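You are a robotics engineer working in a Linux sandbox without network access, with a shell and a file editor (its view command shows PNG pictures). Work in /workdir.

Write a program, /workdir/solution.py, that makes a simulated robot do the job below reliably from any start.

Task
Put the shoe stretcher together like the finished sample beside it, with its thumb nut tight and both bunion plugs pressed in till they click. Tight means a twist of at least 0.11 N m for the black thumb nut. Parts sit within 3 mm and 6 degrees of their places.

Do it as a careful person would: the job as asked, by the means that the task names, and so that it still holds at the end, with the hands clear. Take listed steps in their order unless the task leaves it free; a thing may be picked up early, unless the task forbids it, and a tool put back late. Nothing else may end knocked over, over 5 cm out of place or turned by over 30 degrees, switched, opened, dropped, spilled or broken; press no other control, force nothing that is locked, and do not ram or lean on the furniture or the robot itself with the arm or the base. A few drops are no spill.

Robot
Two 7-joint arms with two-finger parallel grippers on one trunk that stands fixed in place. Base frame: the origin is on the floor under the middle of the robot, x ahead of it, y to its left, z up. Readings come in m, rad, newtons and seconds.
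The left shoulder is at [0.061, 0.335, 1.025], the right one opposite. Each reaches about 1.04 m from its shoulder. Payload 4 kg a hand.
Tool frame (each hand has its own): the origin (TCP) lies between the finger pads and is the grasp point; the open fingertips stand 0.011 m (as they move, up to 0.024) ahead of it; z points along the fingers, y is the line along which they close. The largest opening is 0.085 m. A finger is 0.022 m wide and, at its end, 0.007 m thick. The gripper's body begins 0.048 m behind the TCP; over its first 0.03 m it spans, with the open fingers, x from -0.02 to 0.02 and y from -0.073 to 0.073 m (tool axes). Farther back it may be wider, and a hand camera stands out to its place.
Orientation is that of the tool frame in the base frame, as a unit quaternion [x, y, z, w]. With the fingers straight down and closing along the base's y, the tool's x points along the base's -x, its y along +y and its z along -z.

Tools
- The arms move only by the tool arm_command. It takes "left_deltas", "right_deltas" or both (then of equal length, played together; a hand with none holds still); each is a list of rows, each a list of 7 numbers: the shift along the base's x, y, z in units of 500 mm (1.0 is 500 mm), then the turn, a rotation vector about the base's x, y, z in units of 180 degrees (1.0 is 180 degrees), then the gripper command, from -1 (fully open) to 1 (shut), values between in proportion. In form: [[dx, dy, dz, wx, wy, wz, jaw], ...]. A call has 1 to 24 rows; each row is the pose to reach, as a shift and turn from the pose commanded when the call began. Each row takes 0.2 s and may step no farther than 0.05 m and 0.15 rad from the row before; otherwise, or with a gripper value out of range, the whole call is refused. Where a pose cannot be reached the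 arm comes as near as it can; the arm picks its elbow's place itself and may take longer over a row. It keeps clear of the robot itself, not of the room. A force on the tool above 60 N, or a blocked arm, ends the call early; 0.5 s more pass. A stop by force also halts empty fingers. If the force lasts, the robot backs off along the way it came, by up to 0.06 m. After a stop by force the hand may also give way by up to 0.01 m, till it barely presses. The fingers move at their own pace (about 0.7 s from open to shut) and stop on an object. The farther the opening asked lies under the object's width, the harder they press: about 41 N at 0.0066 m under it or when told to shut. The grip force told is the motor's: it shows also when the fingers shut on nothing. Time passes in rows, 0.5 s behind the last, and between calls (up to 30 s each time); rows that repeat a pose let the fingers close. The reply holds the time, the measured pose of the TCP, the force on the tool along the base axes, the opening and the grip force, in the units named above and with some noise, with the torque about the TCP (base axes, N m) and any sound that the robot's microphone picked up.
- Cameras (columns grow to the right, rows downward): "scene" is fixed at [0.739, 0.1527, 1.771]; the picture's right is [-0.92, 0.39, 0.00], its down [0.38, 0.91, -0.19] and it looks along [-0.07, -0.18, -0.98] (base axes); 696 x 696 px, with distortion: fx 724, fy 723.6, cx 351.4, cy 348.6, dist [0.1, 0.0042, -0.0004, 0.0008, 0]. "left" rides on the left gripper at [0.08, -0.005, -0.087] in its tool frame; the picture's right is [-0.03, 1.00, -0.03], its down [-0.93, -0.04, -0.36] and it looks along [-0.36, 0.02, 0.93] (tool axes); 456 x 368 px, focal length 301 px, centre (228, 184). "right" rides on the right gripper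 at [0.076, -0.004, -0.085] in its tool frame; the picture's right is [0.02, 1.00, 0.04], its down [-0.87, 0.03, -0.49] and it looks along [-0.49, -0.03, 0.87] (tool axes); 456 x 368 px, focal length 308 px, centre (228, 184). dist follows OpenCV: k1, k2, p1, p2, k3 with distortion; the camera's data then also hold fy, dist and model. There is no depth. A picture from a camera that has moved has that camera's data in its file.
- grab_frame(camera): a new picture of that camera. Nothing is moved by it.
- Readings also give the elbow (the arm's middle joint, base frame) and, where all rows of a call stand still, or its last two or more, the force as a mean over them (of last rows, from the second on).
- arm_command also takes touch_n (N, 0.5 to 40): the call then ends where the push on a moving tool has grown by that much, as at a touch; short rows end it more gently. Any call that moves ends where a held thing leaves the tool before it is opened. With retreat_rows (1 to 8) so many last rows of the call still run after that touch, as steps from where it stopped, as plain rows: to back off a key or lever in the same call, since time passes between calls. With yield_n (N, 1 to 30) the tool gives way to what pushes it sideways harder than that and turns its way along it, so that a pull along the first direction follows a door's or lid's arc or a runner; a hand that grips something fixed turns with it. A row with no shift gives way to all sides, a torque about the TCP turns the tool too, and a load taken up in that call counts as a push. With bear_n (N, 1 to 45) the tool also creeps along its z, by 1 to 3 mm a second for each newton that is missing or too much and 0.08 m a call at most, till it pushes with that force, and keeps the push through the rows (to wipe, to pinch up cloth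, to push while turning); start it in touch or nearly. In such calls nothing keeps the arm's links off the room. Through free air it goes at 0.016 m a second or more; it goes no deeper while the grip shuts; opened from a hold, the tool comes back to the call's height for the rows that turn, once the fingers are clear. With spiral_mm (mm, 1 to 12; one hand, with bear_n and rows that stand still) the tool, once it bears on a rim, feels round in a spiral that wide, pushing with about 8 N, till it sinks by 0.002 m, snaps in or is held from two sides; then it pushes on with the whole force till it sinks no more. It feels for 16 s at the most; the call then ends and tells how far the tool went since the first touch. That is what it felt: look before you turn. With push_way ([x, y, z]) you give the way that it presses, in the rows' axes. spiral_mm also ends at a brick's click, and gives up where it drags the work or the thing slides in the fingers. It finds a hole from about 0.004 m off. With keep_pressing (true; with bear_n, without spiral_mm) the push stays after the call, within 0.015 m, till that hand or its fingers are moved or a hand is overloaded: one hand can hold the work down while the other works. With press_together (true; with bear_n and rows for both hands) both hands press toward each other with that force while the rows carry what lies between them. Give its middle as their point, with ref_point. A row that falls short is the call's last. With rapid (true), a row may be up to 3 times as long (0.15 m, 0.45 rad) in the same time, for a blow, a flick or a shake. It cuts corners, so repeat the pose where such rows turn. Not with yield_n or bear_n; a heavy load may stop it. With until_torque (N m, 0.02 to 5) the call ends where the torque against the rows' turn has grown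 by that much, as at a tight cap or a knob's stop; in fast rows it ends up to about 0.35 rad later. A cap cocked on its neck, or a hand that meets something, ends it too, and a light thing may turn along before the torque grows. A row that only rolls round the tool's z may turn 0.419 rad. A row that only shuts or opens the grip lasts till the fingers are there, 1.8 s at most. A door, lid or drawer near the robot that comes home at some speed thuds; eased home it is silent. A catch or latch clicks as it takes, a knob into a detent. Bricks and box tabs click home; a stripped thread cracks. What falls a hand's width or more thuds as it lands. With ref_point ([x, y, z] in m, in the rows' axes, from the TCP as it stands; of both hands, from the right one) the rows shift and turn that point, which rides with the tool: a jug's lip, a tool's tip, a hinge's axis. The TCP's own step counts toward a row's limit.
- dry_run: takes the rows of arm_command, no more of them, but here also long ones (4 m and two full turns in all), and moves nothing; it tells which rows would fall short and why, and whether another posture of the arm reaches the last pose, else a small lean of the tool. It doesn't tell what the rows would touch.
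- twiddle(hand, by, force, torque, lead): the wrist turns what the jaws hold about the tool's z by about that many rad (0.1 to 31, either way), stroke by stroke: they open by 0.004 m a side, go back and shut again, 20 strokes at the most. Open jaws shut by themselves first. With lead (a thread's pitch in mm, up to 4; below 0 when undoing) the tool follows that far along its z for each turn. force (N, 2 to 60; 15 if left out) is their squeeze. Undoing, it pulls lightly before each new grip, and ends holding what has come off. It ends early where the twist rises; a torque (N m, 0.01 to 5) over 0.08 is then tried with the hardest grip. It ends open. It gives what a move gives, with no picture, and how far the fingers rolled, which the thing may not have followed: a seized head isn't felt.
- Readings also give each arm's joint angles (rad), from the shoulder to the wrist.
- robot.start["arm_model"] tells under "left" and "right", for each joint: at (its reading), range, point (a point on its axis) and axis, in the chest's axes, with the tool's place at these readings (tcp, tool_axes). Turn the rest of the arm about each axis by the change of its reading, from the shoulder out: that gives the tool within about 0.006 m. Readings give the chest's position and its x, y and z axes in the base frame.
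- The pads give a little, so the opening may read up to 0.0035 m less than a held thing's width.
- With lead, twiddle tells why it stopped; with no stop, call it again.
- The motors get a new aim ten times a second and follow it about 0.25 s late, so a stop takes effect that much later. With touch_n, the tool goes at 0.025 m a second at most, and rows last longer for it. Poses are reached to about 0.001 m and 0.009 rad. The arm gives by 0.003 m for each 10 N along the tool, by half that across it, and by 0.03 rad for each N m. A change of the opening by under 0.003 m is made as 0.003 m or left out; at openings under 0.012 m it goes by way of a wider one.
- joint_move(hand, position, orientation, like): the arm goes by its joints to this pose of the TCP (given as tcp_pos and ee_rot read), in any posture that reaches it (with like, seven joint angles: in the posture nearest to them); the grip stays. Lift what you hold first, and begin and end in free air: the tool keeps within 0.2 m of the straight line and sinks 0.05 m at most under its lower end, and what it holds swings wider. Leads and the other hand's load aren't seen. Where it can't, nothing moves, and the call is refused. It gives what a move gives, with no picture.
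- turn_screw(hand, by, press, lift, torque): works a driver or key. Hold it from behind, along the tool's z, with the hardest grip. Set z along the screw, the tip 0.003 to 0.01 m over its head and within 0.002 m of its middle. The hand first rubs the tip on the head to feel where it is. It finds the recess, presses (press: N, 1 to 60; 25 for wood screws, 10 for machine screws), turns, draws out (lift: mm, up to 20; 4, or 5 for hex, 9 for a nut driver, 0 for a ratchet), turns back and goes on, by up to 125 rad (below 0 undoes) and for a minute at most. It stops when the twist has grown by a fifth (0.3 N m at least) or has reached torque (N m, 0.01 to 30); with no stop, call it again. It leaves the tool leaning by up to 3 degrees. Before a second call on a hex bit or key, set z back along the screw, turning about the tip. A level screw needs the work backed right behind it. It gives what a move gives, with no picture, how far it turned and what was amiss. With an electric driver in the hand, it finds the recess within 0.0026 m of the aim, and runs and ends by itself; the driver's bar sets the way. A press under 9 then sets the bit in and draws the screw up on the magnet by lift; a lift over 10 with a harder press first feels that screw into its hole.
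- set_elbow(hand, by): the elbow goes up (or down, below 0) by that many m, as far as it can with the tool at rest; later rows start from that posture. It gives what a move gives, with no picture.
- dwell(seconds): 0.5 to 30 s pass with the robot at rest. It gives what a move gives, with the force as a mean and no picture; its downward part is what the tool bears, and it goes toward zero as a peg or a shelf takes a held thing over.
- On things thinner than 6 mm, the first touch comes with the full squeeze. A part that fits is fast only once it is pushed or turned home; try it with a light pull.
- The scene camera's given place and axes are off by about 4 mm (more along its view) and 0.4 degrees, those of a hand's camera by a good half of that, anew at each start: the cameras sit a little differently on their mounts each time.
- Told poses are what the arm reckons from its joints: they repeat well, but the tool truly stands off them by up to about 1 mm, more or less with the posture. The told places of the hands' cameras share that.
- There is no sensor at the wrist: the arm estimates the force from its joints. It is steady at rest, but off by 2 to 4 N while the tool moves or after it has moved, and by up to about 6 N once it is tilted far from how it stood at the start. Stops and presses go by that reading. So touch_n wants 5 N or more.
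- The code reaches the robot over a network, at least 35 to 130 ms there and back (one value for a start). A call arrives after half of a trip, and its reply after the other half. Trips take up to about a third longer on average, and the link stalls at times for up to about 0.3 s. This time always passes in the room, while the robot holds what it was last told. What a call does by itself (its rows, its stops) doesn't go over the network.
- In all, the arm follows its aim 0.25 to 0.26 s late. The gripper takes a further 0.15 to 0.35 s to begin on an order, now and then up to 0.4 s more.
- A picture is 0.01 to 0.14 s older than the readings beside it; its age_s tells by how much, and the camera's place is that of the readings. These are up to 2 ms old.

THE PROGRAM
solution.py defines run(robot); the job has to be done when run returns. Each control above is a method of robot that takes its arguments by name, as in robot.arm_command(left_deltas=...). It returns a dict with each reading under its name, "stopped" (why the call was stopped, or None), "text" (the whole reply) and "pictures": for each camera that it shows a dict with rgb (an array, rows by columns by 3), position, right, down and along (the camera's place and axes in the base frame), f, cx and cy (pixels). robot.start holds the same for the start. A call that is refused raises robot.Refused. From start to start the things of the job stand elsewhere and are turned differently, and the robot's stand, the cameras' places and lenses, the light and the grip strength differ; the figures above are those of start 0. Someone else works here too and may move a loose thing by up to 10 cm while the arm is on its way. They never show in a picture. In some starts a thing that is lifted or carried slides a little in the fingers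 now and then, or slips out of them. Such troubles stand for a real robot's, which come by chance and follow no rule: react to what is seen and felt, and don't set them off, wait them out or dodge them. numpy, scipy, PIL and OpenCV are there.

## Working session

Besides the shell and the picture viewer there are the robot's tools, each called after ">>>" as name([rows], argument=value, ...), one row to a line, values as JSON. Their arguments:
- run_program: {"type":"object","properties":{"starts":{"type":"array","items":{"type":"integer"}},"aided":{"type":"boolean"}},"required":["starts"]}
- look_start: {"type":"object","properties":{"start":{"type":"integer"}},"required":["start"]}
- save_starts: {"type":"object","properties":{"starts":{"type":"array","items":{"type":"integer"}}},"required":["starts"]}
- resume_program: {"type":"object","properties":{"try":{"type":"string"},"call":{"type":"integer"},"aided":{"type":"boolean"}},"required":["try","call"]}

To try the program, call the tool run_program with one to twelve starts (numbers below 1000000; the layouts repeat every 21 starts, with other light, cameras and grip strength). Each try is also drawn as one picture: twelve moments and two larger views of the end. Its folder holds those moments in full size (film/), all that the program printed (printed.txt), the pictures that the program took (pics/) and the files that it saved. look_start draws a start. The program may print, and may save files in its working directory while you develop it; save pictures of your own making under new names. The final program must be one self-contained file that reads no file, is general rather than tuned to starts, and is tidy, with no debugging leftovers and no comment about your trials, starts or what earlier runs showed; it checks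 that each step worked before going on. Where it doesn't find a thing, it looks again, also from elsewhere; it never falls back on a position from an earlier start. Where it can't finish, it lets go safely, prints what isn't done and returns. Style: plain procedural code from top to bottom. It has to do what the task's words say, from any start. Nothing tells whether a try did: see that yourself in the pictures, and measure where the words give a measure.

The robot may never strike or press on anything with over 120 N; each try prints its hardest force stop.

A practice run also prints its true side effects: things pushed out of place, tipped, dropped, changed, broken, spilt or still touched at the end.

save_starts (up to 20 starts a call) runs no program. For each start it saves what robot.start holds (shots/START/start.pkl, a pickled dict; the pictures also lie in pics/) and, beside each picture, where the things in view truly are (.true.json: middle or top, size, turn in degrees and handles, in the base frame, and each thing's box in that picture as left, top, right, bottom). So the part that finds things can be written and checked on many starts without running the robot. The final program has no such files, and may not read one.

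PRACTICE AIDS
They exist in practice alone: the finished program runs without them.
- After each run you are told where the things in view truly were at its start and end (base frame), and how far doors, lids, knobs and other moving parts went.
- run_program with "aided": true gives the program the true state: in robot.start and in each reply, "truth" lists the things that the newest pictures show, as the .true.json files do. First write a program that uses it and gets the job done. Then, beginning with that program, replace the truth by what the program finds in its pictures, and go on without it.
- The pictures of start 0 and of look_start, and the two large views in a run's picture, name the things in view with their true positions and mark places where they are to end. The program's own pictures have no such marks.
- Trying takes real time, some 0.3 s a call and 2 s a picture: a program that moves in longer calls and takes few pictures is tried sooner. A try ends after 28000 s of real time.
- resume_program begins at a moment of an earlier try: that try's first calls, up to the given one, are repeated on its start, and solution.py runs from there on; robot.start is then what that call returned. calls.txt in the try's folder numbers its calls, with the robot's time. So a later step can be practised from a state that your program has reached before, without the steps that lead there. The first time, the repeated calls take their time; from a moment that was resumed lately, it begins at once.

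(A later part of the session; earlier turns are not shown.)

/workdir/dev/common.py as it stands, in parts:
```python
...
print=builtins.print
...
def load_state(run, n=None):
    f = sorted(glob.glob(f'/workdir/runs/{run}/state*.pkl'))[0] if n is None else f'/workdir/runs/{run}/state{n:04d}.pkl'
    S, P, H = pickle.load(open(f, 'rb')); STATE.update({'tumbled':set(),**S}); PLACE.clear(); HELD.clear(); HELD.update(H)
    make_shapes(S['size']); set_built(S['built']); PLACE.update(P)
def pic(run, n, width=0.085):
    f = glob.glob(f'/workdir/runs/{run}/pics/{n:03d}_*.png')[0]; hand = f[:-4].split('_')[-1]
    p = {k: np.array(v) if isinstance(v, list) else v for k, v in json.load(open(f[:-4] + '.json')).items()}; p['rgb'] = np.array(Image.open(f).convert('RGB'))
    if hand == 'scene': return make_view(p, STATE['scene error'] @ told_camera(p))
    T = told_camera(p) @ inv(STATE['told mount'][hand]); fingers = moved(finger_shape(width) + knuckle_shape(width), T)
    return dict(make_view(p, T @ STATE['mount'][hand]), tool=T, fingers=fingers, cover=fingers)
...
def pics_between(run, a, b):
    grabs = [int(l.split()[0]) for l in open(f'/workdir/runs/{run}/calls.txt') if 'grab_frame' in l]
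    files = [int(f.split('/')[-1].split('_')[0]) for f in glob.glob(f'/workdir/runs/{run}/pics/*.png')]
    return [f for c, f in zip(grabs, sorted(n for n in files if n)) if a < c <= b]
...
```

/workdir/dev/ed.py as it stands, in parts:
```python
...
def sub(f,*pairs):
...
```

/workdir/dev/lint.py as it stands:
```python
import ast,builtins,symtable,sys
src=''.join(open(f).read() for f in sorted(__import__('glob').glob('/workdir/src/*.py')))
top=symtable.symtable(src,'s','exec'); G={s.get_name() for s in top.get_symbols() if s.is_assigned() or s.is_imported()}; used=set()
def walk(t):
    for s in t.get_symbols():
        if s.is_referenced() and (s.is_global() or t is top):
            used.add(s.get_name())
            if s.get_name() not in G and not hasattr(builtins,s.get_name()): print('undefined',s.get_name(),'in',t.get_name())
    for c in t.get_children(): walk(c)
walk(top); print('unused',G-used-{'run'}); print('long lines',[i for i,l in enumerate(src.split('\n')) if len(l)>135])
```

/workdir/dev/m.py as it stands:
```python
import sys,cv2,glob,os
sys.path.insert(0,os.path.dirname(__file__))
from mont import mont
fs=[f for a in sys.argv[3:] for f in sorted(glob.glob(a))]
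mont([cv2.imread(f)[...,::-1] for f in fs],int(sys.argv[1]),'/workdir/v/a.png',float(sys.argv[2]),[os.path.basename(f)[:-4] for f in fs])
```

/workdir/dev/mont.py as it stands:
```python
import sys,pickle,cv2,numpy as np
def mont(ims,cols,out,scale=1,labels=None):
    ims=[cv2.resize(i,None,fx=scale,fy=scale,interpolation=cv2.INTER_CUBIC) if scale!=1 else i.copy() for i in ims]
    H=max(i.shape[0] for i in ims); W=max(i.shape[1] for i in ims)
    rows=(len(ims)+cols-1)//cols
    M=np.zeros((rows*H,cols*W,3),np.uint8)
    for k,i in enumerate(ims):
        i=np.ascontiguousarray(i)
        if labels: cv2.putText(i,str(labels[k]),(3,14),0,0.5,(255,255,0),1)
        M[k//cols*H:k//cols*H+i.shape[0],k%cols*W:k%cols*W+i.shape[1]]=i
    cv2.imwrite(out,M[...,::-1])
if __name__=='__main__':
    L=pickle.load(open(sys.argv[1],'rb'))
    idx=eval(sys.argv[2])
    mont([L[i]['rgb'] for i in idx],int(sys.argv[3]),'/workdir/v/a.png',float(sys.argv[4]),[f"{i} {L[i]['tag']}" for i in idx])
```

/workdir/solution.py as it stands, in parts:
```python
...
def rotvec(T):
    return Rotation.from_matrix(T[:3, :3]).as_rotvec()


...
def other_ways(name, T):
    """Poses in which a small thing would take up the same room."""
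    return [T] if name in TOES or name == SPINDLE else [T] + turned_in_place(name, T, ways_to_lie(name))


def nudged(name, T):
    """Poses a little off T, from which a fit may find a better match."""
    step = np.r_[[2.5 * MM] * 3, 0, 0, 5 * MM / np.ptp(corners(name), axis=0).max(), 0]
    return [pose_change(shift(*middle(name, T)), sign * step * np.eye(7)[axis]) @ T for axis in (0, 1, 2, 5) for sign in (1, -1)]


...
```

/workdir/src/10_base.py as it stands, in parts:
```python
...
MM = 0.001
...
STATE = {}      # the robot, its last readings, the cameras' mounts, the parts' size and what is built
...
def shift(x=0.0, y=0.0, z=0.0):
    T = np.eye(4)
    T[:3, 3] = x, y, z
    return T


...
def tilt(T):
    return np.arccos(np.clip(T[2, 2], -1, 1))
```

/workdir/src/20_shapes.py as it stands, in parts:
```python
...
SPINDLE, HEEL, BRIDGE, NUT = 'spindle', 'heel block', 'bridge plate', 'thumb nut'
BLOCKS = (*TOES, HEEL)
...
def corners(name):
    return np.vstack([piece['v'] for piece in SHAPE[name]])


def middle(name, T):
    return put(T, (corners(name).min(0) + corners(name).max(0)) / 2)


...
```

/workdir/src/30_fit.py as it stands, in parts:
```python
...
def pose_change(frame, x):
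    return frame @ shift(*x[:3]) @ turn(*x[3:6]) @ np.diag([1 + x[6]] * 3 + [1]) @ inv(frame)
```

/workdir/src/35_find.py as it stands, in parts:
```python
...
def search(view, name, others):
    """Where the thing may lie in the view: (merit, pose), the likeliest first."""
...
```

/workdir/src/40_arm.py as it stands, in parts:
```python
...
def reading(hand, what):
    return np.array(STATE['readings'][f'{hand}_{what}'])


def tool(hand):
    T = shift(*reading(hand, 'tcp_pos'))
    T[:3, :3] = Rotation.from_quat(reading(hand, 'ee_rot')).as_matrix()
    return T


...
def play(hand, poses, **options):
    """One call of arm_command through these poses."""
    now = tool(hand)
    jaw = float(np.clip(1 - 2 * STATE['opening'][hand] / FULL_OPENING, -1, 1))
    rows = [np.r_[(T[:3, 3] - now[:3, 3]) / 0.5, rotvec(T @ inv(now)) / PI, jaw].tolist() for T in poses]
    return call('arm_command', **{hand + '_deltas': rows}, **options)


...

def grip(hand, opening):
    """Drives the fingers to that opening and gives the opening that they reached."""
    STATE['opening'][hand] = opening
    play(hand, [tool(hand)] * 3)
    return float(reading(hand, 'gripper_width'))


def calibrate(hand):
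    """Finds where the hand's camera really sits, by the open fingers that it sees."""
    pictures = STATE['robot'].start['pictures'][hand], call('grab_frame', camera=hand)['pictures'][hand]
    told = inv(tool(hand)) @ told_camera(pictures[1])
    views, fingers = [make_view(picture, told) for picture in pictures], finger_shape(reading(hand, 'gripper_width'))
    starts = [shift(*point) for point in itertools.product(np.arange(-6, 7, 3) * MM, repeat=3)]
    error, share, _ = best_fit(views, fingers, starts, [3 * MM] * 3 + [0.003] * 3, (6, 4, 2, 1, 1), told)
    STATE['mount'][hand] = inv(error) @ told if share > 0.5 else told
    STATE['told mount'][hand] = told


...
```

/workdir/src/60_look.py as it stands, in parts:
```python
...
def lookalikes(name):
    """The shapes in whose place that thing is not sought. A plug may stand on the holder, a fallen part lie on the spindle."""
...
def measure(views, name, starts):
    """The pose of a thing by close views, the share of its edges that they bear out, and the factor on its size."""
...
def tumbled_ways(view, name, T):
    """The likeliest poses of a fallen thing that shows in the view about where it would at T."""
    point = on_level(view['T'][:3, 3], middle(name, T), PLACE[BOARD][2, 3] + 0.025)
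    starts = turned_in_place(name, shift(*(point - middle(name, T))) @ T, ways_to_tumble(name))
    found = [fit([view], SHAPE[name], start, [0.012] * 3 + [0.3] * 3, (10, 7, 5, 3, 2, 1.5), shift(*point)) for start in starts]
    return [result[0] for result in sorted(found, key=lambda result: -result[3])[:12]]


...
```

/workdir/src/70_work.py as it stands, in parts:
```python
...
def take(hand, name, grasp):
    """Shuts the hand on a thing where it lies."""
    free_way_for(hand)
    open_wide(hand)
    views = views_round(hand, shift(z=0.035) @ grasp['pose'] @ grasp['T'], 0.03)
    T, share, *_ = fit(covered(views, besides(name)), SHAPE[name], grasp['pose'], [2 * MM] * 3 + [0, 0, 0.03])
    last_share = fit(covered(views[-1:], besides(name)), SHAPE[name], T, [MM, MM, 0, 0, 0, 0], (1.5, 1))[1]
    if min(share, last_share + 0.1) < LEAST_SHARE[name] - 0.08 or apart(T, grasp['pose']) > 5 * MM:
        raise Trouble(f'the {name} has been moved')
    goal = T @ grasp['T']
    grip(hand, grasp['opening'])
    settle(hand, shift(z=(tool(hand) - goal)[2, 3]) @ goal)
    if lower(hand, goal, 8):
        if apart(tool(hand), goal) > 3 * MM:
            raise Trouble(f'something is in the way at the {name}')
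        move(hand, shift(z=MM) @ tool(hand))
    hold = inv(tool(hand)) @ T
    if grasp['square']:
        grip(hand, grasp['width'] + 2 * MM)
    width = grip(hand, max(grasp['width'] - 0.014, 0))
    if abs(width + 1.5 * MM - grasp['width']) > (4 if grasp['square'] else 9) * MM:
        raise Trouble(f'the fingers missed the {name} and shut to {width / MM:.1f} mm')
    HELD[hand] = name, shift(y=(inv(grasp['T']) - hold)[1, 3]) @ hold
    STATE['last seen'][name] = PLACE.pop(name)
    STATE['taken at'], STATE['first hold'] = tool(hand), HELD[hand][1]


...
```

```bash
cd /workdir && cat src/60_look.py src/35_find.py
```

```text
# ---------------------------------------------------------------- looking at things

ROUGH_HEIGHT = 0.73     # a table's height, as a first guess for the board's
PARKED_JOINTS = [-1.1, 0.8, -1.6, 1.9, 0.7, 1.5, 2.4]
# How well a thing has to show from afar and from close by. Bright steel and the black nut show few of their edges.
LEAST_MERIT = {SAMPLE: 0.38, SPINDLE: 0.35, NUT: 0.45, **dict.fromkeys(TOES, 0.62), **dict.fromkeys(PLUGS, 0.33)}
LEAST_SHARE = {SPINDLE: 0.42, NUT: 0.44, HEEL: 0.56, BRIDGE: 0.56, **dict.fromkeys(TOES, 0.68), **dict.fromkeys(PLUGS, 0.62)}


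def park(hand):
    """Takes the hand out of the work and out of the scene camera's way."""
    goal = shift(0.38, 0.45 * SIDE[hand], 0.98) @ DOWN
    if apart(tool(hand), goal) > 0.02:
        try:
            travel(hand, goal) if BOARD in PLACE else move(hand, goal)
        except Trouble:
            play(hand, line_to(hand, shift(z=np.clip(0.95 - tool(hand)[2, 3], 0, 0.2)) @ tool(hand), 0.02))
    if apart(tool(hand), goal) > 0.02 or np.abs(reading(hand, 'joint angles') - PARKED_JOINTS).max() > 1.2:
        call('joint_move', hand=hand, position=goal[:3, 3].tolist(), orientation=[0, 1, 0, 0], like=PARKED_JOINTS)


def free_way_for(hand):
    park('left' if hand == 'right' else 'right')


def nearer_hand(point):
    """Gives the hand that is nearer to the point, open and with the other one out of its way."""
    hand = min(SIDE, key=lambda hand: norm(point - shoulder(hand)) + 0.15 * norm(point - tool(hand)[:3, 3]))
    free_way_for(hand)
    open_wide(hand)
    return hand


def open_wide(hand):
    if STATE['opening'][hand] < FULL_OPENING:
        now = tool(hand)
        rise = safe_levels(hand, [now], make_relief(), FULL_OPENING)[0] - now[2, 3]
        if rise > 0:
            move(hand, shift(z=rise) @ now, 0.015)
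        grip(hand, FULL_OPENING)


def vantage(hand, point, distance, views=()):
    """A pose in which the hand's camera faces the point, from another side than in the views so far."""
    mount = STATE['mount'][hand]
    aim = put(mount, unit([0, -0.15, 1]) * distance)
    poses = np.array([shift(*point) @ turn(z=yaw) @ DOWN @ turn(y=pitch) @ shift(*-aim)
                      for yaw in np.arange(18) * PI / 9 for pitch in (-0.45, -0.1, 0.3, 0.6, 0.9)])
    eyes = (poses @ mount)[:, :3, 3]
    costs = strain(hand, poses) + [0.2 * norm(rotvec(T @ inv(tool(hand)))) for T in poses]
    costs += 40 * np.maximum(safe_levels(hand, poses, make_relief()) - poses[:, 2, 3], 0)
    for view in views:
        costs += 2 * np.exp(-2 * np.sum((unit(eyes - point) - unit(view['T'][:3, 3] - point)) ** 2, 1))
    if not np.isfinite(costs.min()):
        raise Trouble('the place is out of sight')
    return poses[costs.argmin()]


def views_round(hand, pose, spread):
    """Views from both sides of a pose and, last, from the pose itself or from as near over it as is safe."""
    views = []
    nearer = np.sign(pose[:3, 1] @ (tool(hand) - pose)[:3, 3] + 1e-9)
    for side in (nearer, -nearer, 0):
        if side == 0 or np.isfinite(strain(hand, shift(z=0.02) @ pose @ shift(y=side * spread), 1.04)):
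            travel(hand, pose @ shift(y=side * spread))
            views.append(look(hand))
    return views


def scene_view():
    picture = call('grab_frame', camera='scene')['pictures']['scene']
    return make_view(picture, STATE['scene error'] @ told_camera(picture))


def besides(*names):
    """The shapes of what else stands on the board."""
    return shapes_of(set(PLACE) - {BOARD, *names})


def lookalikes(name):
    """The shapes in whose place that thing is not sought. A plug may stand on the holder, a fallen part lie on the spindle."""
    spared = [name] + [HOLDER] * (name in PLUGS)
    if name not in STATE['tumbled'] or SPINDLE not in PLACE:
        return besides(*spared)
    return besides(SPINDLE, *spared) + [piece for part in STATE['built'] if MATERIALS[part] == MATERIALS[name]
                                        for piece in moved(SHAPE[part], PLACE[SPINDLE] @ seat(part))]


def covered(views, shape):
    return [dict(view, cover=view['cover'] + shape) for view in views]


def in_sight(view, name, T):
    return in_picture(view, project(view, put(T, corners(name)))).mean()


def forget_moved(view):
    """Drops the places at which the view no longer shows the thing."""
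    for name in set(PLACE) - {BOARD, *PLUGS}:
        T, share, *_ = fit(covered([view], besides(name)), SHAPE[name], PLACE[name], [3 * MM, 3 * MM, 0, 0, 0, 0.03], (3, 2, 1, 1))
        if in_sight(view, name, T) > 0.6 and (share < 0.45 or apart(T, PLACE[name]) > 8 * MM):
            STATE['last seen'][name] = PLACE.pop(name)


def note_missing(view):
    """Looks in the view for every thing whose place is not known; the sample comes first, as its parts look like the loose ones."""
    for name in MATERIALS:
        if name in PLACE or name in STATE['built'] or name not in (SAMPLE, SPINDLE) and SAMPLE not in PLACE:
            continue
        for merit, T in search(view, name, lookalikes(name)):
            fresh = all(norm(middle(name, T)[:2] - point[:2]) > 0.015 for point in STATE['not at'].get(name, []))
            anyhow = name in STATE['tumbled'] and on_board(middle(name, T)[None], -0.03)
            if merit > (0.25 if anyhow else LEAST_MERIT.get(name, 0.5)) and fresh and name not in PLACE:
                PLACE[name] = T
                STATE['measured'].discard(name)


def find(*wanted):
    """Brings the things' places up to date, and searches the table with the hands' cameras for wanted ones."""
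    for hand in SIDE:
        park(hand)
    view = scene_view()
    forget_moved(view)
    note_missing(view)
    spots = list(put(PLACE[BOARD], [(x, y, 0) for y in (0.07, -0.12) for x in (-0.2, -0.33, 0, 0.17, 0.33)]))
    spots.sort(key=lambda spot: bool(in_picture(view, project(view, spot), 90)))
    spots[:0] = [middle(name, STATE['last seen'][name]) for name in wanted if name not in PLACE and name in STATE['last seen']]
    for spot in spots:
        missing = [name for name in wanted if name not in PLACE]
        if not missing:
            return
        hand = nearer_hand(spot)
        travel(hand, vantage(hand, spot, 0.26 if set(missing) <= set(PLUGS) else 0.36))
        note_missing(look(hand))
    STATE['not at'].clear()


def measure(views, name, starts):
    """The pose of a thing by close views, the share of its edges that they bear out, and the factor on its size."""
    views, lean = covered(views, besides(name)), 0 if name == SPINDLE else 0.15
    T, share, growth = best_fit(views, SHAPE[name], starts, [5 * MM] * 3 + [lean, lean, 0.15], (8, 5, 3, 2, 1.5, 1, 1),
                                growth=STATE['size doubt'])
    if lean and tilt(T) < 0.05:
        level = pose_change(shift(*middle(name, T)), np.r_[0, 0, 0, between(T[:3, 2], UP), 0]) @ T
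        T, share, *_ = fit(views, SHAPE[name], level, [3 * MM] * 3 + [0, 0, 0.05], (1.5, 1, 1))
    return T, share, growth


def turned_in_place(name, T, ways):
    return [shift(*(middle(name, T) - middle(name, way))) @ way for way in turn(z=heading(T)) @ np.array(ways)]


def other_ways(name, T):
    """Poses in which a small thing would take up the same room."""
    return [T] if name in TOES or name == SPINDLE else [T] + turned_in_place(name, T, ways_to_lie(name))


def nudged(name, T):
    """Poses a little off T, from which a fit may find a better match."""
    step = np.r_[[2.5 * MM] * 3, 0, 0, 5 * MM / np.ptp(corners(name), axis=0).max(), 0]
    return [pose_change(shift(*middle(name, T)), sign * step * np.eye(7)[axis]) @ T for axis in (0, 1, 2, 5) for sign in (1, -1)]


def tumbled_ways(view, name, T):
    """The likeliest poses of a fallen thing that shows in the view about where it would at T."""
    point = on_level(view['T'][:3, 3], middle(name, T), PLACE[BOARD][2, 3] + 0.025)
    starts = turned_in_place(name, shift(*(point - middle(name, T))) @ T, ways_to_tumble(name))
    found = [fit([view], SHAPE[name], start, [0.012] * 3 + [0.3] * 3, (10, 7, 5, 3, 2, 1.5), shift(*point)) for start in starts]
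    return [result[0] for result in sorted(found, key=lambda result: -result[3])[:12]]


def inspect(name):
    """Measures a thing, and what lies round it, from close by. Gives the views."""
    point = middle(name, PLACE[name])
    hand = nearer_hand(point)
    views = views_round(hand, vantage(hand, point, 0.15 + 0.3 * np.ptp(corners(name), axis=0).max()), 0.045)
    T, share, _ = measure(views, name, other_ways(name, PLACE[name]))
    if share < 0.8:
        rough = [pose for _, pose in search(views[-1], name, lookalikes(name))[:2]]
        T, share, _ = measure(views, name, [T] + [way for pose in rough for way in other_ways(name, pose)])
        if share < min(LEAST_SHARE[name] + 0.15, 0.75) and name in SEAT:
            T, share, _ = measure(views, name, [T] + [way for pose in rough for way in tumbled_ways(views[-1], name, pose)])
    T, share, _ = measure(views, name, other_ways(name, T) + nudged(name, T))
    points = put(T, bulk(name))
    afloat = np.min(points[:, 2] - heights_under(make_relief([name]), 0, points)) > 0.014
    if share < LEAST_SHARE[name] or afloat and share < 0.75:
        STATE['last seen'][name] = PLACE.pop(name)
        STATE['not at'].setdefault(name, []).append(point)
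        raise Trouble(f'the {name} is not where it seemed to be')
    if name in PLUGS or name == NUT:
        T = shift(*T[:3, 3]) @ turn(z=np.arctan2(T[1, 2], T[0, 2])) @ turn(y=tilt(T))
    PLACE[name] = T
    STATE['measured'].add(name)
    for other in set(PLACE) - {name, SPINDLE, *PLUGS}:
        if other == BOARD or in_sight(views[-1], other, PLACE[other]) > 0.4:
            T, share, *_ = fit(covered(views, besides(other)), SHAPE[other], PLACE[other],
                               [3 * MM, 3 * MM, 0, 0, 0, 0.003 if other == BOARD else 0.05])
            if share > 0.6:
                PLACE[other] = T
    return views


def size_up():
    """Finds the board and all on it, the cameras' true places, the board's height and the parts' size."""
    STATE.update({'size doubt': 0.025, 'scene error': np.eye(4)})
    PLACE.clear()
    make_shapes(1.0)
    for hand in SIDE:
        park(hand)
        calibrate(hand)
    PLACE[BOARD] = find_board(scene_view(), ROUGH_HEIGHT)
    find(SPINDLE)
    need(SPINDLE)
    views = inspect(SPINDLE)
    for _ in range(3):
        PLACE[SPINDLE], _, growth = measure(views, SPINDLE, [PLACE[SPINDLE]])
        make_shapes(STATE['size'] * growth)
    STATE['size doubt'] = 0.0
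    spindle = PLACE[SPINDLE]
    for hand in SIDE:
        park(hand)
    view = scene_view()
    PLACE.clear()
    PLACE[BOARD] = find_board(view, spindle[2, 3])
    starts = [shift(x, y) @ spindle for x, y in itertools.product((-0.01, 0, 0.01), repeat=2)]
    seen, share, _ = best_fit([view], SHAPE[SPINDLE], starts, [0.01, 0.01, 0, 0, 0, 0.004])
    if share < LEAST_SHARE[SPINDLE]:
        raise Trouble('the spindle has been moved')
    STATE['scene error'] = spindle @ inv(seen)
    PLACE.update({BOARD: STATE['scene error'] @ PLACE[BOARD], SPINDLE: spindle})
    find(SAMPLE)
    need(SAMPLE)
    find(*MATERIALS)


def need(*names):
    for name in names:
        if name not in PLACE:
            STATE['tumbled'].add(name)
            raise Trouble(f'the {name} is nowhere to be seen')


def fit_spindle(views, part, start, leeway):
    """The spindle's pose as it counts for that part. The toe blocks have play on their pins, so a plug goes by its own one."""
    if part not in PLUGS:
        return fit(views, SHAPE[SPINDLE], start, leeway, (8, 5, 3, 2, 1.5, 1, 1))[:2]
    own, other = list(TOES)[::1 if part == PLUGS[0] else -1]
    T, share, *_ = fit(covered(views, moved(SHAPE[other], start @ seat(other))), SHAPE[own], start @ seat(own),
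                       np.maximum(leeway, [0, 0, 0, 0, 0, 0.02]), (5, 3, 2, 1.5, 1, 1))
    return T @ inv(seat(own)), share


def sight_spindle(views, part):
    """Brings the spindle's place up to date from close views; a single view does not tell its height."""
    views, starts = covered(views, besides(SPINDLE)), [PLACE[SPINDLE]]
    leeway = [3 * MM, 3 * MM, 1.5 * MM, 0, 0, 0.03] if views[1:] else [2 * MM, 2 * MM, 0, 0, 0, 0.005]
    if views[1:]:
        starts += [PLACE[SPINDLE] @ shift(x, y) for x, y in itertools.product((-2.5 * MM, 2.5 * MM), repeat=2)]
    T, share = max((fit_spindle(views, part, start, leeway) for start in starts), key=lambda found: found[1])
    if share < LEAST_SHARE[SPINDLE] - 0.05:
        STATE['last seen'][SPINDLE] = PLACE.pop(SPINDLE)
        raise Trouble('the spindle has been moved')
    PLACE[SPINDLE] = T


def off_seat(name):
    """Looks from three sides at a part that was put on the spindle, and gives its pose as seen from its seat."""
    set_built([part for part in STATE['built'] if part != name])
    PLACE.setdefault(name, PLACE[SPINDLE] @ seat(name))
    point, views = middle(name, PLACE[name]), []
    hand = nearer_hand(point)
    for _ in range(3):
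        travel(hand, vantage(hand, point, 0.135 + 0.4 * np.ptp(corners(name), axis=0).max(), views))
        views.append(look(hand))
    sight_spindle(views, name)
    for view in views:
        seen = fit_spindle(covered([view], besides(SPINDLE)), name, PLACE[SPINDLE], [0.5 * MM] * 3 + [0] * 3)[0]
        view['T'] = PLACE[SPINDLE] @ inv(seen) @ view['T']
    home = PLACE[SPINDLE] @ seat(name)
    shape = SHAPE[name][:1] if name in PLUGS else SHAPE[name]
    starts = [shift(z=z * MM) @ home @ turn(z=a) for z in np.linspace(0, MEETS[name], 4) for a in (0, 0.3, -0.3)[:1 + 2 * (name == BRIDGE)]]
    PLACE[name], share, _ = best_fit(covered(views, besides(name)), shape, starts, [3 * MM] * 3 + [0.1] * 3)
    if share < LEAST_SHARE[name]:
        askew = turned_in_place(name, shift(z=MEETS[name] * MM) @ home, [T for T in ways_to_tumble(name) if tilt(T) < 1.1])
        PLACE[name], share, _ = measure(views, name, [PLACE[name]] + askew)
    if share < LEAST_SHARE[name] - 0.04:
        STATE['last seen'][name] = PLACE.pop(name)
        STATE['tumbled'].add(name)
        raise Trouble(f'the {name} is not on the spindle')
    return inv(home) @ PLACE[name]


# ---------------------------------------------------------------- finding things in pictures

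# The ranges of a material's tint, less the tint of the board.
WOOD = (0.30, -0.60, -0.35), (0.80, -0.02, 1.30)
BRASS = (0.28, -2.00, -0.60), (0.80, -0.45, 0.90)
BLACK = (0.10, 0.02, -1.60), (0.32, 0.30, 0.10)
STEEL = (0.12, 0.00, -1.60), (0.31, 0.24, 0.70)
WHITE = (0.10, -0.05, 0.35), (0.34, 0.22, 2.00)
MATERIALS = {SAMPLE: [WOOD, BRASS, STEEL], LABEL: [WHITE, STEEL], SPINDLE: [STEEL], 'long toe block': [WOOD],
             'short toe block': [WOOD], HEEL: [WOOD], HOLDER: [WOOD], BRIDGE: [BRASS], NUT: [BLACK],
             PLUGS[0]: [WHITE], PLUGS[1]: [WHITE]}


def grid(half_x, half_y, cell):
    x, y = np.meshgrid(np.arange(-half_x, half_x, cell), np.arange(-half_y, half_y, cell))
    return np.dstack([x, y, 0 * x])


def on_level(eye, points, z):
    """Where the lines of sight through the points meet that height."""
    return eye + (points - eye) * (z - eye[2]) / (points - eye)[..., 2:]


def paint(image, pixels):
    hull = cv2.convexHull(np.clip(pixels * 16, -1e6, 1e6).round().astype(np.int32))
    cv2.fillConvexPoly(image, hull, 1.0, shift=4)


def find_board(view, height):
    """The pose of the green board, taken to lie at that height."""
    cell = 4 * MM
    points = grid(0.4, 0.8, cell) + [0.75, 0, height]
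    pixels = project(view, points)
    tint, seen = cv2.blur(read_pixels(view['tint'], pixels), (3, 3)), in_picture(view, pixels)
    green = seen & (tint[..., 0] + tint[..., 1] < -0.2) & (tint[..., 0] < -0.08) & (tint[..., 1] > -0.45)
    green &= tint[..., 2] < np.percentile(tint[seen][:, 2], 45)
    for _ in range(2):
        if green.sum() < 2000:
            raise Trouble('the board is not to be seen')
        off = tint - np.median(tint[green], 0)
        green = seen & (norm(off[..., :2], axis=2) < 0.08) & (np.abs(off[..., 2]) < 0.5)
        green = cv2.morphologyEx(green.astype(np.uint8), cv2.MORPH_OPEN, np.ones((3, 3)))
        labels = cv2.connectedComponents(cv2.morphologyEx(green, cv2.MORPH_CLOSE, np.ones((7, 7))))[1]
        green = labels == 1 + np.argmax(np.bincount(labels.ravel(), minlength=2)[1:])
    box = cv2.boxPoints(cv2.minAreaRect(points[green][:, :2].astype(np.float32)))
    along = max(box[1] - box[0], box[2] - box[1], key=norm)
    rough = shift(*box.mean(0), height) @ turn(z=np.arctan2(along[1], along[0]) % PI - PI)
    unseen = corners(BOARD)[:, 0].max() - norm(along) / 2
    starts = [rough @ shift(x) for x in np.linspace(-1, 1, 15) * (abs(unseen) + 0.012)]
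    return best_fit([view], SHAPE[BOARD], starts, [0.02, 0.02, 0, 0, 0, 0.05], growth=0.02)[0]


def ground(point):
    """The height of the board or, beside it, of the table."""
    beside = np.any(np.abs(put(inv(PLACE[BOARD]), point)[:2]) > corners(BOARD).max(0)[:2])
    return PLACE[BOARD][2, 3] + beside * corners(BOARD)[:, 2].min()


def resting(name, T):
    """The thing, turned as in T, with its middle over the origin and its lowest point on z = 0."""
    T = at(T, np.zeros(3))
    v = put(T, corners(name))
    return shift(*-(v.min(0) + v.max(0))[:2] / 2, -v[:, 2].min()) @ T


def ways_to_lie(name):
    """Turns of a thing that its bare outline does not tell apart."""
    if name in PLUGS:
        return [turn(), turn(y=PI)] + [turn(z=a) @ turn(y=PI / 2) for a in np.arange(8) * PI / 4]
    if name == NUT:
        return [turn()] + [turn(z=a) @ turn(y=0.7) for a in np.arange(6) * PI / 3]
    count = 8 if name == HEEL else 2 if name in TOES else 1
    return [turn(z=a) for a in np.arange(count) * 2 * PI / count]


def ways_to_tumble(name):
    """Turns that come near any way in which a fallen thing may lie."""
    steps, few = np.arange(-3, 9) * PI / 6, np.array([-1, 0, 1])
    headings, pitches, rolls = ((np.r_[0.14 * few, PI + 0.14 * few], 0.25 * few, steps) if name in TOES else
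                                (steps, steps[:7], steps) if name == HEEL else
                                (steps[:6], steps[:7], 0.5 * few) if name == BRIDGE else
                                (steps, steps[3:7] if name == NUT else steps[3:10], [0]))
    return [turn(z=a) @ turn(y=b) @ turn(x=c) for a, b, c in itertools.product(headings, pitches, rolls)]


def likeness(view, name, others):
    """How much each pixel looks like the thing's material (0 to 1); what is known to be something else does not."""
    board = project(view, put(PLACE[BOARD], grid(0.35, 0.15, 0.01)))
    taken = np.zeros(view['rgb'].shape[:2], np.float32)
    for piece in others + view['cover']:
        paint(taken, project(view, piece['v']))
    taken = cv2.dilate(taken, np.ones((3, 3)))
    bare = in_picture(view, board) & (read_pixels(taken, board) == 0)
    if bare.sum() < 20:
        return 0 * taken
    tint = view['tint'] - np.median(read_pixels(view['tint'], board)[bare], 0)
    materials = {material for part in [name] + STATE['built'] * (name == SPINDLE) for material in MATERIALS[part]}
    inside = [np.minimum(tint - low, high - tint) / [0.08, 0.1, 0.3] + 0.5 for low, high in materials]
    like = np.clip(inside, 0, 1).prod(3).max(0)
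    if name in PLUGS:
        distance = (view['T'][2, 3] - PLACE[BOARD][2, 3]) / max(-view['T'][2, 2], 0.5)
        disc = cv2.getStructuringElement(cv2.MORPH_ELLIPSE, (int(0.021 * view['f'] / distance) | 1,) * 2)
        cream = tint[..., 2] - 2 * tint[..., 1] + 2 * np.minimum(tint[..., 0], 0.26)
        like *= np.clip(cv2.morphologyEx((cream * like).astype(np.float32), cv2.MORPH_TOPHAT, disc) / 0.2 - 0.4, 0, 1)
    return (like * (1 - taken)).astype(np.float32)


def template(shape, sight, half, cell):
    """Weights that ask for the shape's silhouette to be filled and for a band round it to be empty."""
    inside = np.zeros((2 * half + 1,) * 2, np.float32)
    for piece in shape:
        paint(inside, (piece['v'][:, :2] - piece['v'][:, 2:] * sight[:2] / sight[2]) / cell + half)
    band = cv2.dilate(inside, np.ones((3, 3)), iterations=3) - inside
    return inside / inside.sum() - 0.7 * band / band.sum()


def candidates(view, name, others, count):
    """The places in the view whose colour and outline suit the thing best, on the board and beside it: (score, point, heading)."""
    shape = moved(SHAPE[name], resting(name, ways_to_lie(name)[0]))
    v = np.vstack([piece['v'] for piece in shape])
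    radius, waist = norm(v[:, :2], axis=1).max(), min(v[:, 2].max() / 2, 0.02)
    cell = max(1.5 * MM, radius / 40)
    level = PLACE[BOARD] @ shift(z=waist)
    points = put(level, grid(0.45, 0.24, cell))
    pixels = project(view, points)
    field = read_pixels(likeness(view, name, others), pixels) * in_picture(view, pixels, 0)
    headings = np.linspace(0, 2 * PI, int(radius / 1.5 / MM) if radius > 0.02 else 1, endpoint=False)
    sight = level[:3, :3].T @ view['T'][:3, 2]
    scores = np.array([cv2.filter2D(field, -1, template(moved(shape, turn(z=a) @ shift(z=-waist)), sight,
                                                        int((radius + waist) / cell) + 4, cell)) for a in headings])
    inner, found = np.all(np.abs(put(inv(level), points)[..., :2]) < corners(BOARD).max(0)[:2], 2), []
    for best in (scores.max(0) * inner, scores.max(0) * ~inner):
        for _ in range(count):
            row, column = np.unravel_index(best.argmax(), best.shape)
            found.append((best[row, column], points[row, column], heading(level) + headings[scores[:, row, column].argmax()]))
            best[norm(points - points[row, column], axis=2) < min(1.2 * radius, 0.04)] = 0
    return [place for place in found if place[0] > 0.25]


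def search(view, name, others):
    """Where the thing may lie in the view: (merit, pose), the likeliest first."""
    found = []
    for score, point, angle in candidates(view, name, others, 10 if name in PLUGS else 3):
        foot = on_level(view['T'][:3, 3], point, point[2] + ground(point) - PLACE[BOARD][2, 3])
        spot = shift(*foot[:2], ground(point)) @ turn(z=angle)
        T, share, _ = best_fit([view], SHAPE[name], [spot @ resting(name, way) for way in ways_to_lie(name)],
                               [4 * MM, 4 * MM, 0, 0, 0, 0.3], (4, 3, 2, 1.5, 1, 1), growth=STATE['size doubt'])
        found.append((share * np.sqrt(score), T))
    return sorted(found, key=lambda result: -result[0])
```

```bash
cd /workdir && cat dev/common.py dev/ed.py mk.sh; ls runs/024_start9/*.pkl | head -20; python dev/m.py 2 0.6 runs/024_start9/o014* runs/024_start9/o017* runs/024_start9/o019* runs/024_start9/o029*
```

```text
import sys,json,pickle,time,glob; sys.path[:0]=['/workdir/dev']
exec(''.join(open(f).read() for f in sorted(glob.glob('/workdir/src/*.py')))+open('/workdir/dev/hook.py').read())
print=builtins.print
from mont import mont
def shot(s):
    st=pickle.load(open(f'/workdir/shots/{s}/start.pkl','rb')); T={}
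    for c in ('scene','left','right'):
        for t in json.load(open(f'/workdir/shots/{s}/pics/000_{c}.true.json'))['things']: T[(t['name'],tuple(t['centre']))]=t
    return st,list(T.values())
from PIL import Image
def load_state(run, n=None):
    f = sorted(glob.glob(f'/workdir/runs/{run}/state*.pkl'))[0] if n is None else f'/workdir/runs/{run}/state{n:04d}.pkl'
    S, P, H = pickle.load(open(f, 'rb')); STATE.update({'tumbled':set(),**S}); PLACE.clear(); HELD.clear(); HELD.update(H)
    make_shapes(S['size']); set_built(S['built']); PLACE.update(P)
def pic(run, n, width=0.085):
    f = glob.glob(f'/workdir/runs/{run}/pics/{n:03d}_*.png')[0]; hand = f[:-4].split('_')[-1]
    p = {k: np.array(v) if isinstance(v, list) else v for k, v in json.load(open(f[:-4] + '.json')).items()}; p['rgb'] = np.array(Image.open(f).convert('RGB'))
    if hand == 'scene': return make_view(p, STATE['scene error'] @ told_camera(p))
    T = told_camera(p) @ inv(STATE['told mount'][hand]); fingers = moved(finger_shape(width) + knuckle_shape(width), T)
    return dict(make_view(p, T @ STATE['mount'][hand]), tool=T, fingers=fingers, cover=fingers)
import re
def pics_between(run, a, b):
    grabs = [int(l.split()[0]) for l in open(f'/workdir/runs/{run}/calls.txt') if 'grab_frame' in l]
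    files = [int(f.split('/')[-1].split('_')[0]) for f in glob.glob(f'/workdir/runs/{run}/pics/*.png')]
    return [f for c, f in zip(grabs, sorted(n for n in files if n)) if a < c <= b]
def state_before(run, c):
    load_state(run, max(n for n in (int(f[-8:-4]) for f in glob.glob(f'/workdir/runs/{run}/state*.pkl')) if n <= c))
import sys
def sub(f,*pairs):
    import glob
    f=glob.glob(f'/workdir/src/{f}*')[0] if f[0].isdigit() else f
    s=open(f).read()
    for a,b in zip(pairs[::2],pairs[1::2]):
        if isinstance(a,tuple):
            i=s.index(a[0]); j=s.index(a[1],i+1) if a[1] else len(s); s=s[:i]+b+s[j:]
        else:
            assert s.count(a)==1,(s.count(a),a); s=s.replace(a,b)
    open(f,'w').write(s)
#!/bin/bash
# mk.sh            -> final program;  mk.sh FILES -> program with dev files appended
cd /workdir; cat src/*.py "$@" > solution.py; python3 -m py_compile solution.py
runs/024_start9/state0016.pkl
runs/024_start9/state0031.pkl
runs/024_start9/state0057.pkl
runs/024_start9/state0066.pkl
runs/024_start9/state0086.pkl
runs/024_start9/state0096.pkl
runs/024_start9/state0148.pkl
runs/024_start9/state0207.pkl
runs/024_start9/state0261.pkl
runs/024_start9/state0314.pkl
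runs/024_start9/state0369.pkl
runs/024_start9/state0421.pkl
runs/024_start9/state0472.pkl
runs/024_start9/state0554.pkl
runs/024_start9/state0584.pkl
```

View /workdir/v/a.png

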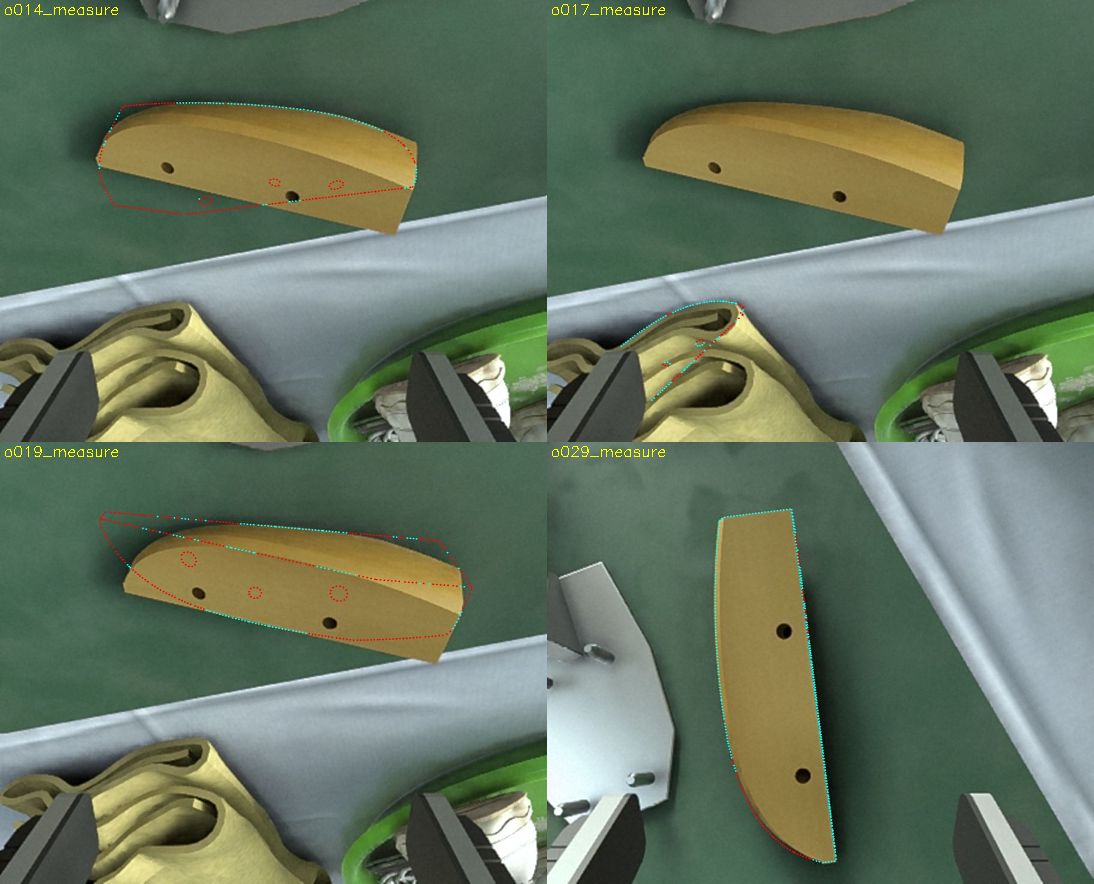

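```bash
cd /workdir && cat > /tmp/e.py <<'EOF'
exec(open('dev/ed.py').read())
sub('60', "        rough = [pose for _, pose in search(views[-1], name, lookalikes(name))[:2]]\n",
 "        rough = [pose for _, pose in search(views[-1], name, lookalikes(name)) if norm(middle(name, pose) - point) < 0.13][:2]\n",
 '''    """Looks in the view for every thing whose place is not known; the sample comes first, as its parts look like the loose ones."""''',
 '''    """Looks in the view for every thing whose place is not known; first for the sample, whose parts look like the loose ones."""''')
sub('35', '''    """The places in the view whose colour and outline suit the thing best, on the board and beside it: (score, point, heading)."""''',
 '''    """The places on the board and beside it whose colour and outline suit the thing best: (score, point, heading)."""''')
sub('40', ('def grip(', 'def calibrate'), '''def grip(hand, opening):
    """Drives the fingers to that opening and gives the opening at which they came to rest."""
    STATE['opening'][hand] = opening
    for _ in range(4):
        before = reading(hand, 'gripper_width')
        play(hand, [tool(hand)] * 3)
        width = float(reading(hand, 'gripper_width'))
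        if abs(width - opening) < 3.5 * MM or abs(width - before) < MM:
            break
    return width


''')
sub('70', "    if grasp['square']:\n        grip(hand", "    if grasp['square'] and name != SPINDLE:\n        grip(hand")
EOF
python /tmp/e.py && ./mk.sh dev/hook.py dev/trace.py && python dev/lint.py
cat > /tmp/t.py <<'EOF'
exec(open('/workdir/dev/common.py').read())
run='024_start9'; name='long toe block'
for st,a,b,xy in ((57,58,65,(810,-181)),(66,78,85,(791,-200)),(86,89,95,(833,-161))):
    load_state(run, st)
    views=[pic(run,n) for n in pics_between(run,a,b)]
    point=np.r_[xy,745]*MM
    res=search(views[-1], name, lookalikes(name))
    print([(round(m,2), (middle(name,p)/MM).round()) for m,p in res])
    rough=[p for _,p in res if norm(middle(name,p)-point)<0.13][:2]
    T, share, _ = measure(views, name, [way for pose in rough for way in tumbled_ways(views[-1], name, pose)])
    print(share, T[:3,3])
EOF
python /tmp/t.py
```

```text
unused set()
long lines [771, 1391]
[(np.float64(0.25), array([ 962., -363.,  737.])), (np.float64(0.18), array([ 959., -405.,  737.])), (np.float64(0.16), array([ 953., -322.,  737.])), (np.float64(0.15), array([ 809., -199.,  749.])), (np.float64(0.14), array([ 824., -160.,  749.])), (np.float64(0.14), array([ 784., -226.,  749.]))]
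0.4526701606582823 [ 0.8058 -0.2042  0.7483]
[(np.float64(0.3), array([ 961., -365.,  737.])), (np.float64(0.24), array([ 959., -412.,  737.])), (np.float64(0.15), array([ 952., -324.,  737.])), (np.float64(0.14), array([ 809., -199.,  749.])), (np.float64(0.13), array([ 823., -160.,  749.])), (np.float64(0.09), array([ 782., -228.,  749.]))]
0.5981604876220316 [ 0.8029 -0.2033  0.751 ]
[(np.float64(0.18), array([ 960., -351.,  737.])), (np.float64(0.15), array([ 953., -306.,  737.])), (np.float64(0.11), array([ 813., -189.,  749.])), (np.float64(0.1), array([ 831., -153.,  749.])), (np.float64(0.08), array([ 784., -216.,  749.]))]
0.5667326109617277 [ 0.8046 -0.2008  0.7511]
```

```bash
cd /workdir && sed -n '771p;1391p' solution.py; cat >> /tmp/t.py <<'EOF'
    for k in range(3):
        T, share, _ = measure(views, name, other_ways(name, T) + nudged(name, T))
        print('  ', share, T[:3,3], np.degrees(rotvec(T)))
EOF
python /tmp/t.py | grep -v float64
```

```text
    tip, half = tip_lead(width * MM) / MM, opening / 2
    shape = SHAPE[name][:1] if name in PLUGS else SHAPE[name]
0.4526701606582823 [ 0.8058 -0.2042  0.7483]
   0.5436460164197588 [ 0.8035 -0.206   0.7489] [-70.8082 119.9498 -35.5829]
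   0.6427550932987489 [ 0.8016 -0.2046  0.7532] [-85.2788 132.8725  -6.067 ]
   0.8795219786426564 [ 0.8011 -0.2045  0.7554] [-91.7677 137.5279  10.7821]
0.5981604876220316 [ 0.8029 -0.2033  0.751 ]
   0.6790011000340256 [ 0.8019 -0.2032  0.7521] [-72.6158 122.436  -32.9686]
   0.678435440031553 [ 0.8017 -0.2032  0.7522] [-72.5983 122.608  -33.1323]
   0.683895889201394 [ 0.8016 -0.2032  0.7523] [-72.5683 122.8843 -33.3873]
0.5667326109617277 [ 0.8046 -0.2008  0.7511]
   0.6603041816232049 [ 0.8026 -0.2028  0.7514] [-71.3572 122.0927 -35.954 ]
   0.658215298595362 [ 0.8023 -0.2035  0.7513] [-71.431  121.0635 -35.1202]
   0.6592921889398801 [ 0.8023 -0.2035  0.7513] [-71.4383 120.9887 -35.0715]
```

```bash
cd /workdir && cat > /tmp/e.py <<'EOF'
exec(open('dev/ed.py').read())
sub('60', ('def nudged(', 'def tumbled_ways'), '''def nudged(name, T):
    """Poses a little off T, from which a fit may find a better match. A block that has tumbled is also rolled."""
    steps = np.diag([2.5 * MM] * 3 + [0, 0, 5 * MM / np.ptp(corners(name), axis=0).max(), 0])[[0, 1, 2, 5]].tolist()
    if name in BLOCKS and tilt(T) > 0.3:
        steps += [np.r_[0, 0, 0, roll * T[:3, 0], 0] for roll in (0.25, 0.5)]
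    return [pose_change(shift(*middle(name, T)), sign * np.array(step)) @ T for step in steps for sign in (1, -1)]


''',
"""    T, share, _ = measure(views, name, other_ways(name, T) + nudged(name, T))
""",
"""    for _ in range(4):
        before = share
        T, share, _ = measure(views, name, other_ways(name, T) + nudged(name, T))
        if share < before + 0.03:
            break
""")
EOF
python /tmp/e.py && python /tmp/t.py | grep -v float64; cat dev/lint.py; awk 'length>135 {print FILENAME": "FNR": "length}' src/*.py
```

```text
0.4526701606582823 [ 0.8058 -0.2042  0.7483]
   0.5436460164197588 [ 0.8035 -0.206   0.7489] [-70.8082 119.9498 -35.5829]
   0.6427550932987489 [ 0.8016 -0.2046  0.7532] [-85.2788 132.8725  -6.067 ]
   0.8795219786426564 [ 0.8011 -0.2045  0.7554] [-91.7677 137.5279  10.7821]
0.5981604876220316 [ 0.8029 -0.2033  0.751 ]
   0.6790011000340256 [ 0.8019 -0.2032  0.7521] [-72.6158 122.436  -32.9686]
   0.6740639913155245 [ 0.8027 -0.2033  0.7513] [-72.6762 122.4483 -32.7725]
   0.6905794104669906 [ 0.8019 -0.2032  0.7521] [-72.6206 122.4171 -32.9418]
0.5667326109617277 [ 0.8046 -0.2008  0.7511]
   0.6603041816232049 [ 0.8026 -0.2028  0.7514] [-71.3572 122.0927 -35.954 ]
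   0.658215298595362 [ 0.8023 -0.2035  0.7513] [-71.431  121.0635 -35.1202]
   0.6592921889398801 [ 0.8023 -0.2035  0.7513] [-71.4383 120.9887 -35.0715]
import ast,builtins,symtable,sys
src=''.join(open(f).read() for f in sorted(__import__('glob').glob('/workdir/src/*.py')))
top=symtable.symtable(src,'s','exec'); G={s.get_name() for s in top.get_symbols() if s.is_assigned() or s.is_imported()}; used=set()
def walk(t):
    for s in t.get_symbols():
        if s.is_referenced() and (s.is_global() or t is top):
            used.add(s.get_name())
            if s.get_name() not in G and not hasattr(builtins,s.get_name()): print('undefined',s.get_name(),'in',t.get_name())
    for c in t.get_children(): walk(c)
walk(top); print('unused',G-used-{'run'}); print('long lines',[i for i,l in enumerate(src.split('\n')) if len(l)>135])
src/50_plan.py: 44: 139
src/60_look.py: 287: 140
```

```bash
cd /workdir && cat src/30_fit.py | sed -n '60,160p'; sed -n 44p src/50_plan.py; sed -n 287p src/60_look.py
```

```text
    return result


def outline_points(shape, eye, gap):
    """Points along the edges of a shape that the eye sees, and the edges' directions."""
    points, ways = [np.zeros((0, 3))], [np.zeros((0, 3))]
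    for piece in shape:
        sight = unit(eye - piece['v'].mean(0))
        if 'planes' in piece:
            front = np.sum(piece['normals'] * (eye - piece['a']), 2) > 0
            shown = (front[0] != front[1]) | (front[0] & piece['sharp'])
        else:
            shown = np.full(len(piece['a']), sight @ piece['facing'] > 0.35)
        if shown.any():
            start, way = piece['a'][shown], (piece['b'] - piece['a'])[shown]
            length = norm(np.cross(way, sight), axis=1) + 1e-9
            end = np.cumsum(length)
            along = np.arange(gap / 2, end[-1], gap)
            k = np.searchsorted(end, along)
            found = start[k] + way[k] * (1 - (end[k] - along) / length[k])[:, None]
            others = [other for other in shape if other is not piece]
            seen = ~hidden(found, eye, others, -0.15 * MM if 'planes' in piece else -1.5 * MM)
            points.append(found[seen])
            ways.append(way[k][seen])
    return np.vstack(points), np.vstack(ways)


def nearest_edges(view, pixels, normals, reach):
    """How far along each normal the picture has an edge, and how clear that edge is (0 to 1)."""
    steps = np.arange(-2 * reach - 1, 2 * reach + 1.01, 0.5)
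    lines = pixels[:, None] + normals[:, None] * steps[:, None]
    across = (normals[:, ::-1] * [-1, 1])[:, None]
    light = sum(read_pixels(view['light'], lines + k * across) for k in (-1.2, 0, 1.2)) / 3
    slope = norm((light[:, 2:] - light[:, :-2]) @ COLOUR_AXES, axis=2)
    steps, inner = steps[2:-2], slope[:, 1:-1]
    contrast = (inner / (light[:, 2:-2].mean(2) + 0.02)) ** 2 * (inner >= slope[:, :-2]) * (inner > slope[:, 2:])
    k = np.argmax(contrast / (contrast + 0.04) * np.exp(-0.5 * (steps / reach) ** 2), 1)
    row = np.arange(len(k))
    before, peak, after = slope[row, k], slope[row, k + 1], slope[row, k + 2]
    offset = steps[k] + 0.25 * np.clip((before - after) / (before - 2 * peak + after - 1e-9), -1, 1)
    return offset, contrast[row, k] / (contrast[row, k] + 0.01)


def match_edges(view, shape, T, reach):
    """The shape's visible edge points, their normals in the picture, and the edges found near them."""
    eye = view['T'][:3, 3]
    points, ways = outline_points(shape, put(inv(T), eye), min(2.5 * apart(T, view['T']) / view['f'], 2 * MM))
    points = put(T, points)
    pixels = project(view, points)
    seen = in_picture(view, pixels) & ~hidden(points, eye, view['cover'], MM)
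    if seen.sum() < 8:
        return None
    points, pixels = points[seen], pixels[seen]
    along = project(view, points + 1e-3 * ways[seen] @ T[:3, :3].T) - pixels
    normals = along[:, ::-1] * [1, -1] / (norm(along, axis=1, keepdims=True) + 1e-15)
    return (points, normals) + nearest_edges(view, pixels, normals, reach)


def fit(views, shape, start, leeway, reaches=(6, 4, 3, 2, 1.5, 1), frame=None, growth=1e-6):
    """Moves a shape from its start till its edges lie on those in the views.

    leeway: how far it is likely to be off along and about the axes of the frame (the base's axes at the
    shape's origin, if none is given); growth: how far its size is.
    Gives the pose, the share of its edges that the views bear out, the factor on its size, and how much speaks for it all.
    """
    frame = shift(*start[:3, 3]) if frame is None else frame
    stiffness = 1 / (np.r_[leeway, growth] + 1e-7) ** 2
    x, share = np.zeros(7), 0.0
    for reach in reaches:
        change = pose_change(frame, x)
        nudges = [pose_change(frame, x + 1e-6 * axis) @ inv(change) for axis in np.eye(7)]
        rows = []
        for view in views:
            match = match_edges(view, shape, change @ start, reach)
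            if match:
                points, normals, offset, clarity = match
                drift = project(view, np.array([put(nudge, points) for nudge in nudges])) - project(view, points)
                rows.append(np.c_[np.sum(drift * normals, 2).T / 1e-6, -offset, clarity])
        if not rows:
            return start, 0.0, 1.0, 0.0
        rows = np.vstack(rows)
        slopes, miss, clarity = rows[:, :7], rows[:, 7], rows[:, 8]
        for _ in range(3):
            weight = clarity / (1 + (miss / (0.4 * reach)) ** 2) / 4
            step = -np.linalg.solve(slopes.T @ (slopes * weight[:, None]) + np.diag(stiffness),
                                    slopes.T @ (weight * miss) + stiffness * x)
            x, miss = x + step, miss + slopes @ step
        share = np.mean(clarity * (np.abs(miss) < 1))
    return pose_change(frame, np.r_[x[:6], 0]) @ start, share, 1 + x[6], share ** 2 * len(rows)


def best_fit(views, shape, starts, *arguments, **options):
    return max((fit(views, shape, start, *arguments, **options) for start in starts), key=lambda found: found[3])[:3]


def pose_change(frame, x):
    return frame @ shift(*x[:3]) @ turn(*x[3:6]) @ np.diag([1 + x[6]] * 3 + [1]) @ inv(frame)


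    pad = [((-x, x), (width / 2, half + 6.6), (tip - back, tip - front)) for x, back, front in ((11, 37, 4.5), (9.5, 2, 1.4), (6.3, 1, 0))]
    starts = [shift(z=z * MM) @ home @ turn(z=a) for z in np.linspace(0, MEETS[name], 4) for a in (0, 0.3, -0.3)[:1 + 2 * (name == BRIDGE)]]
```

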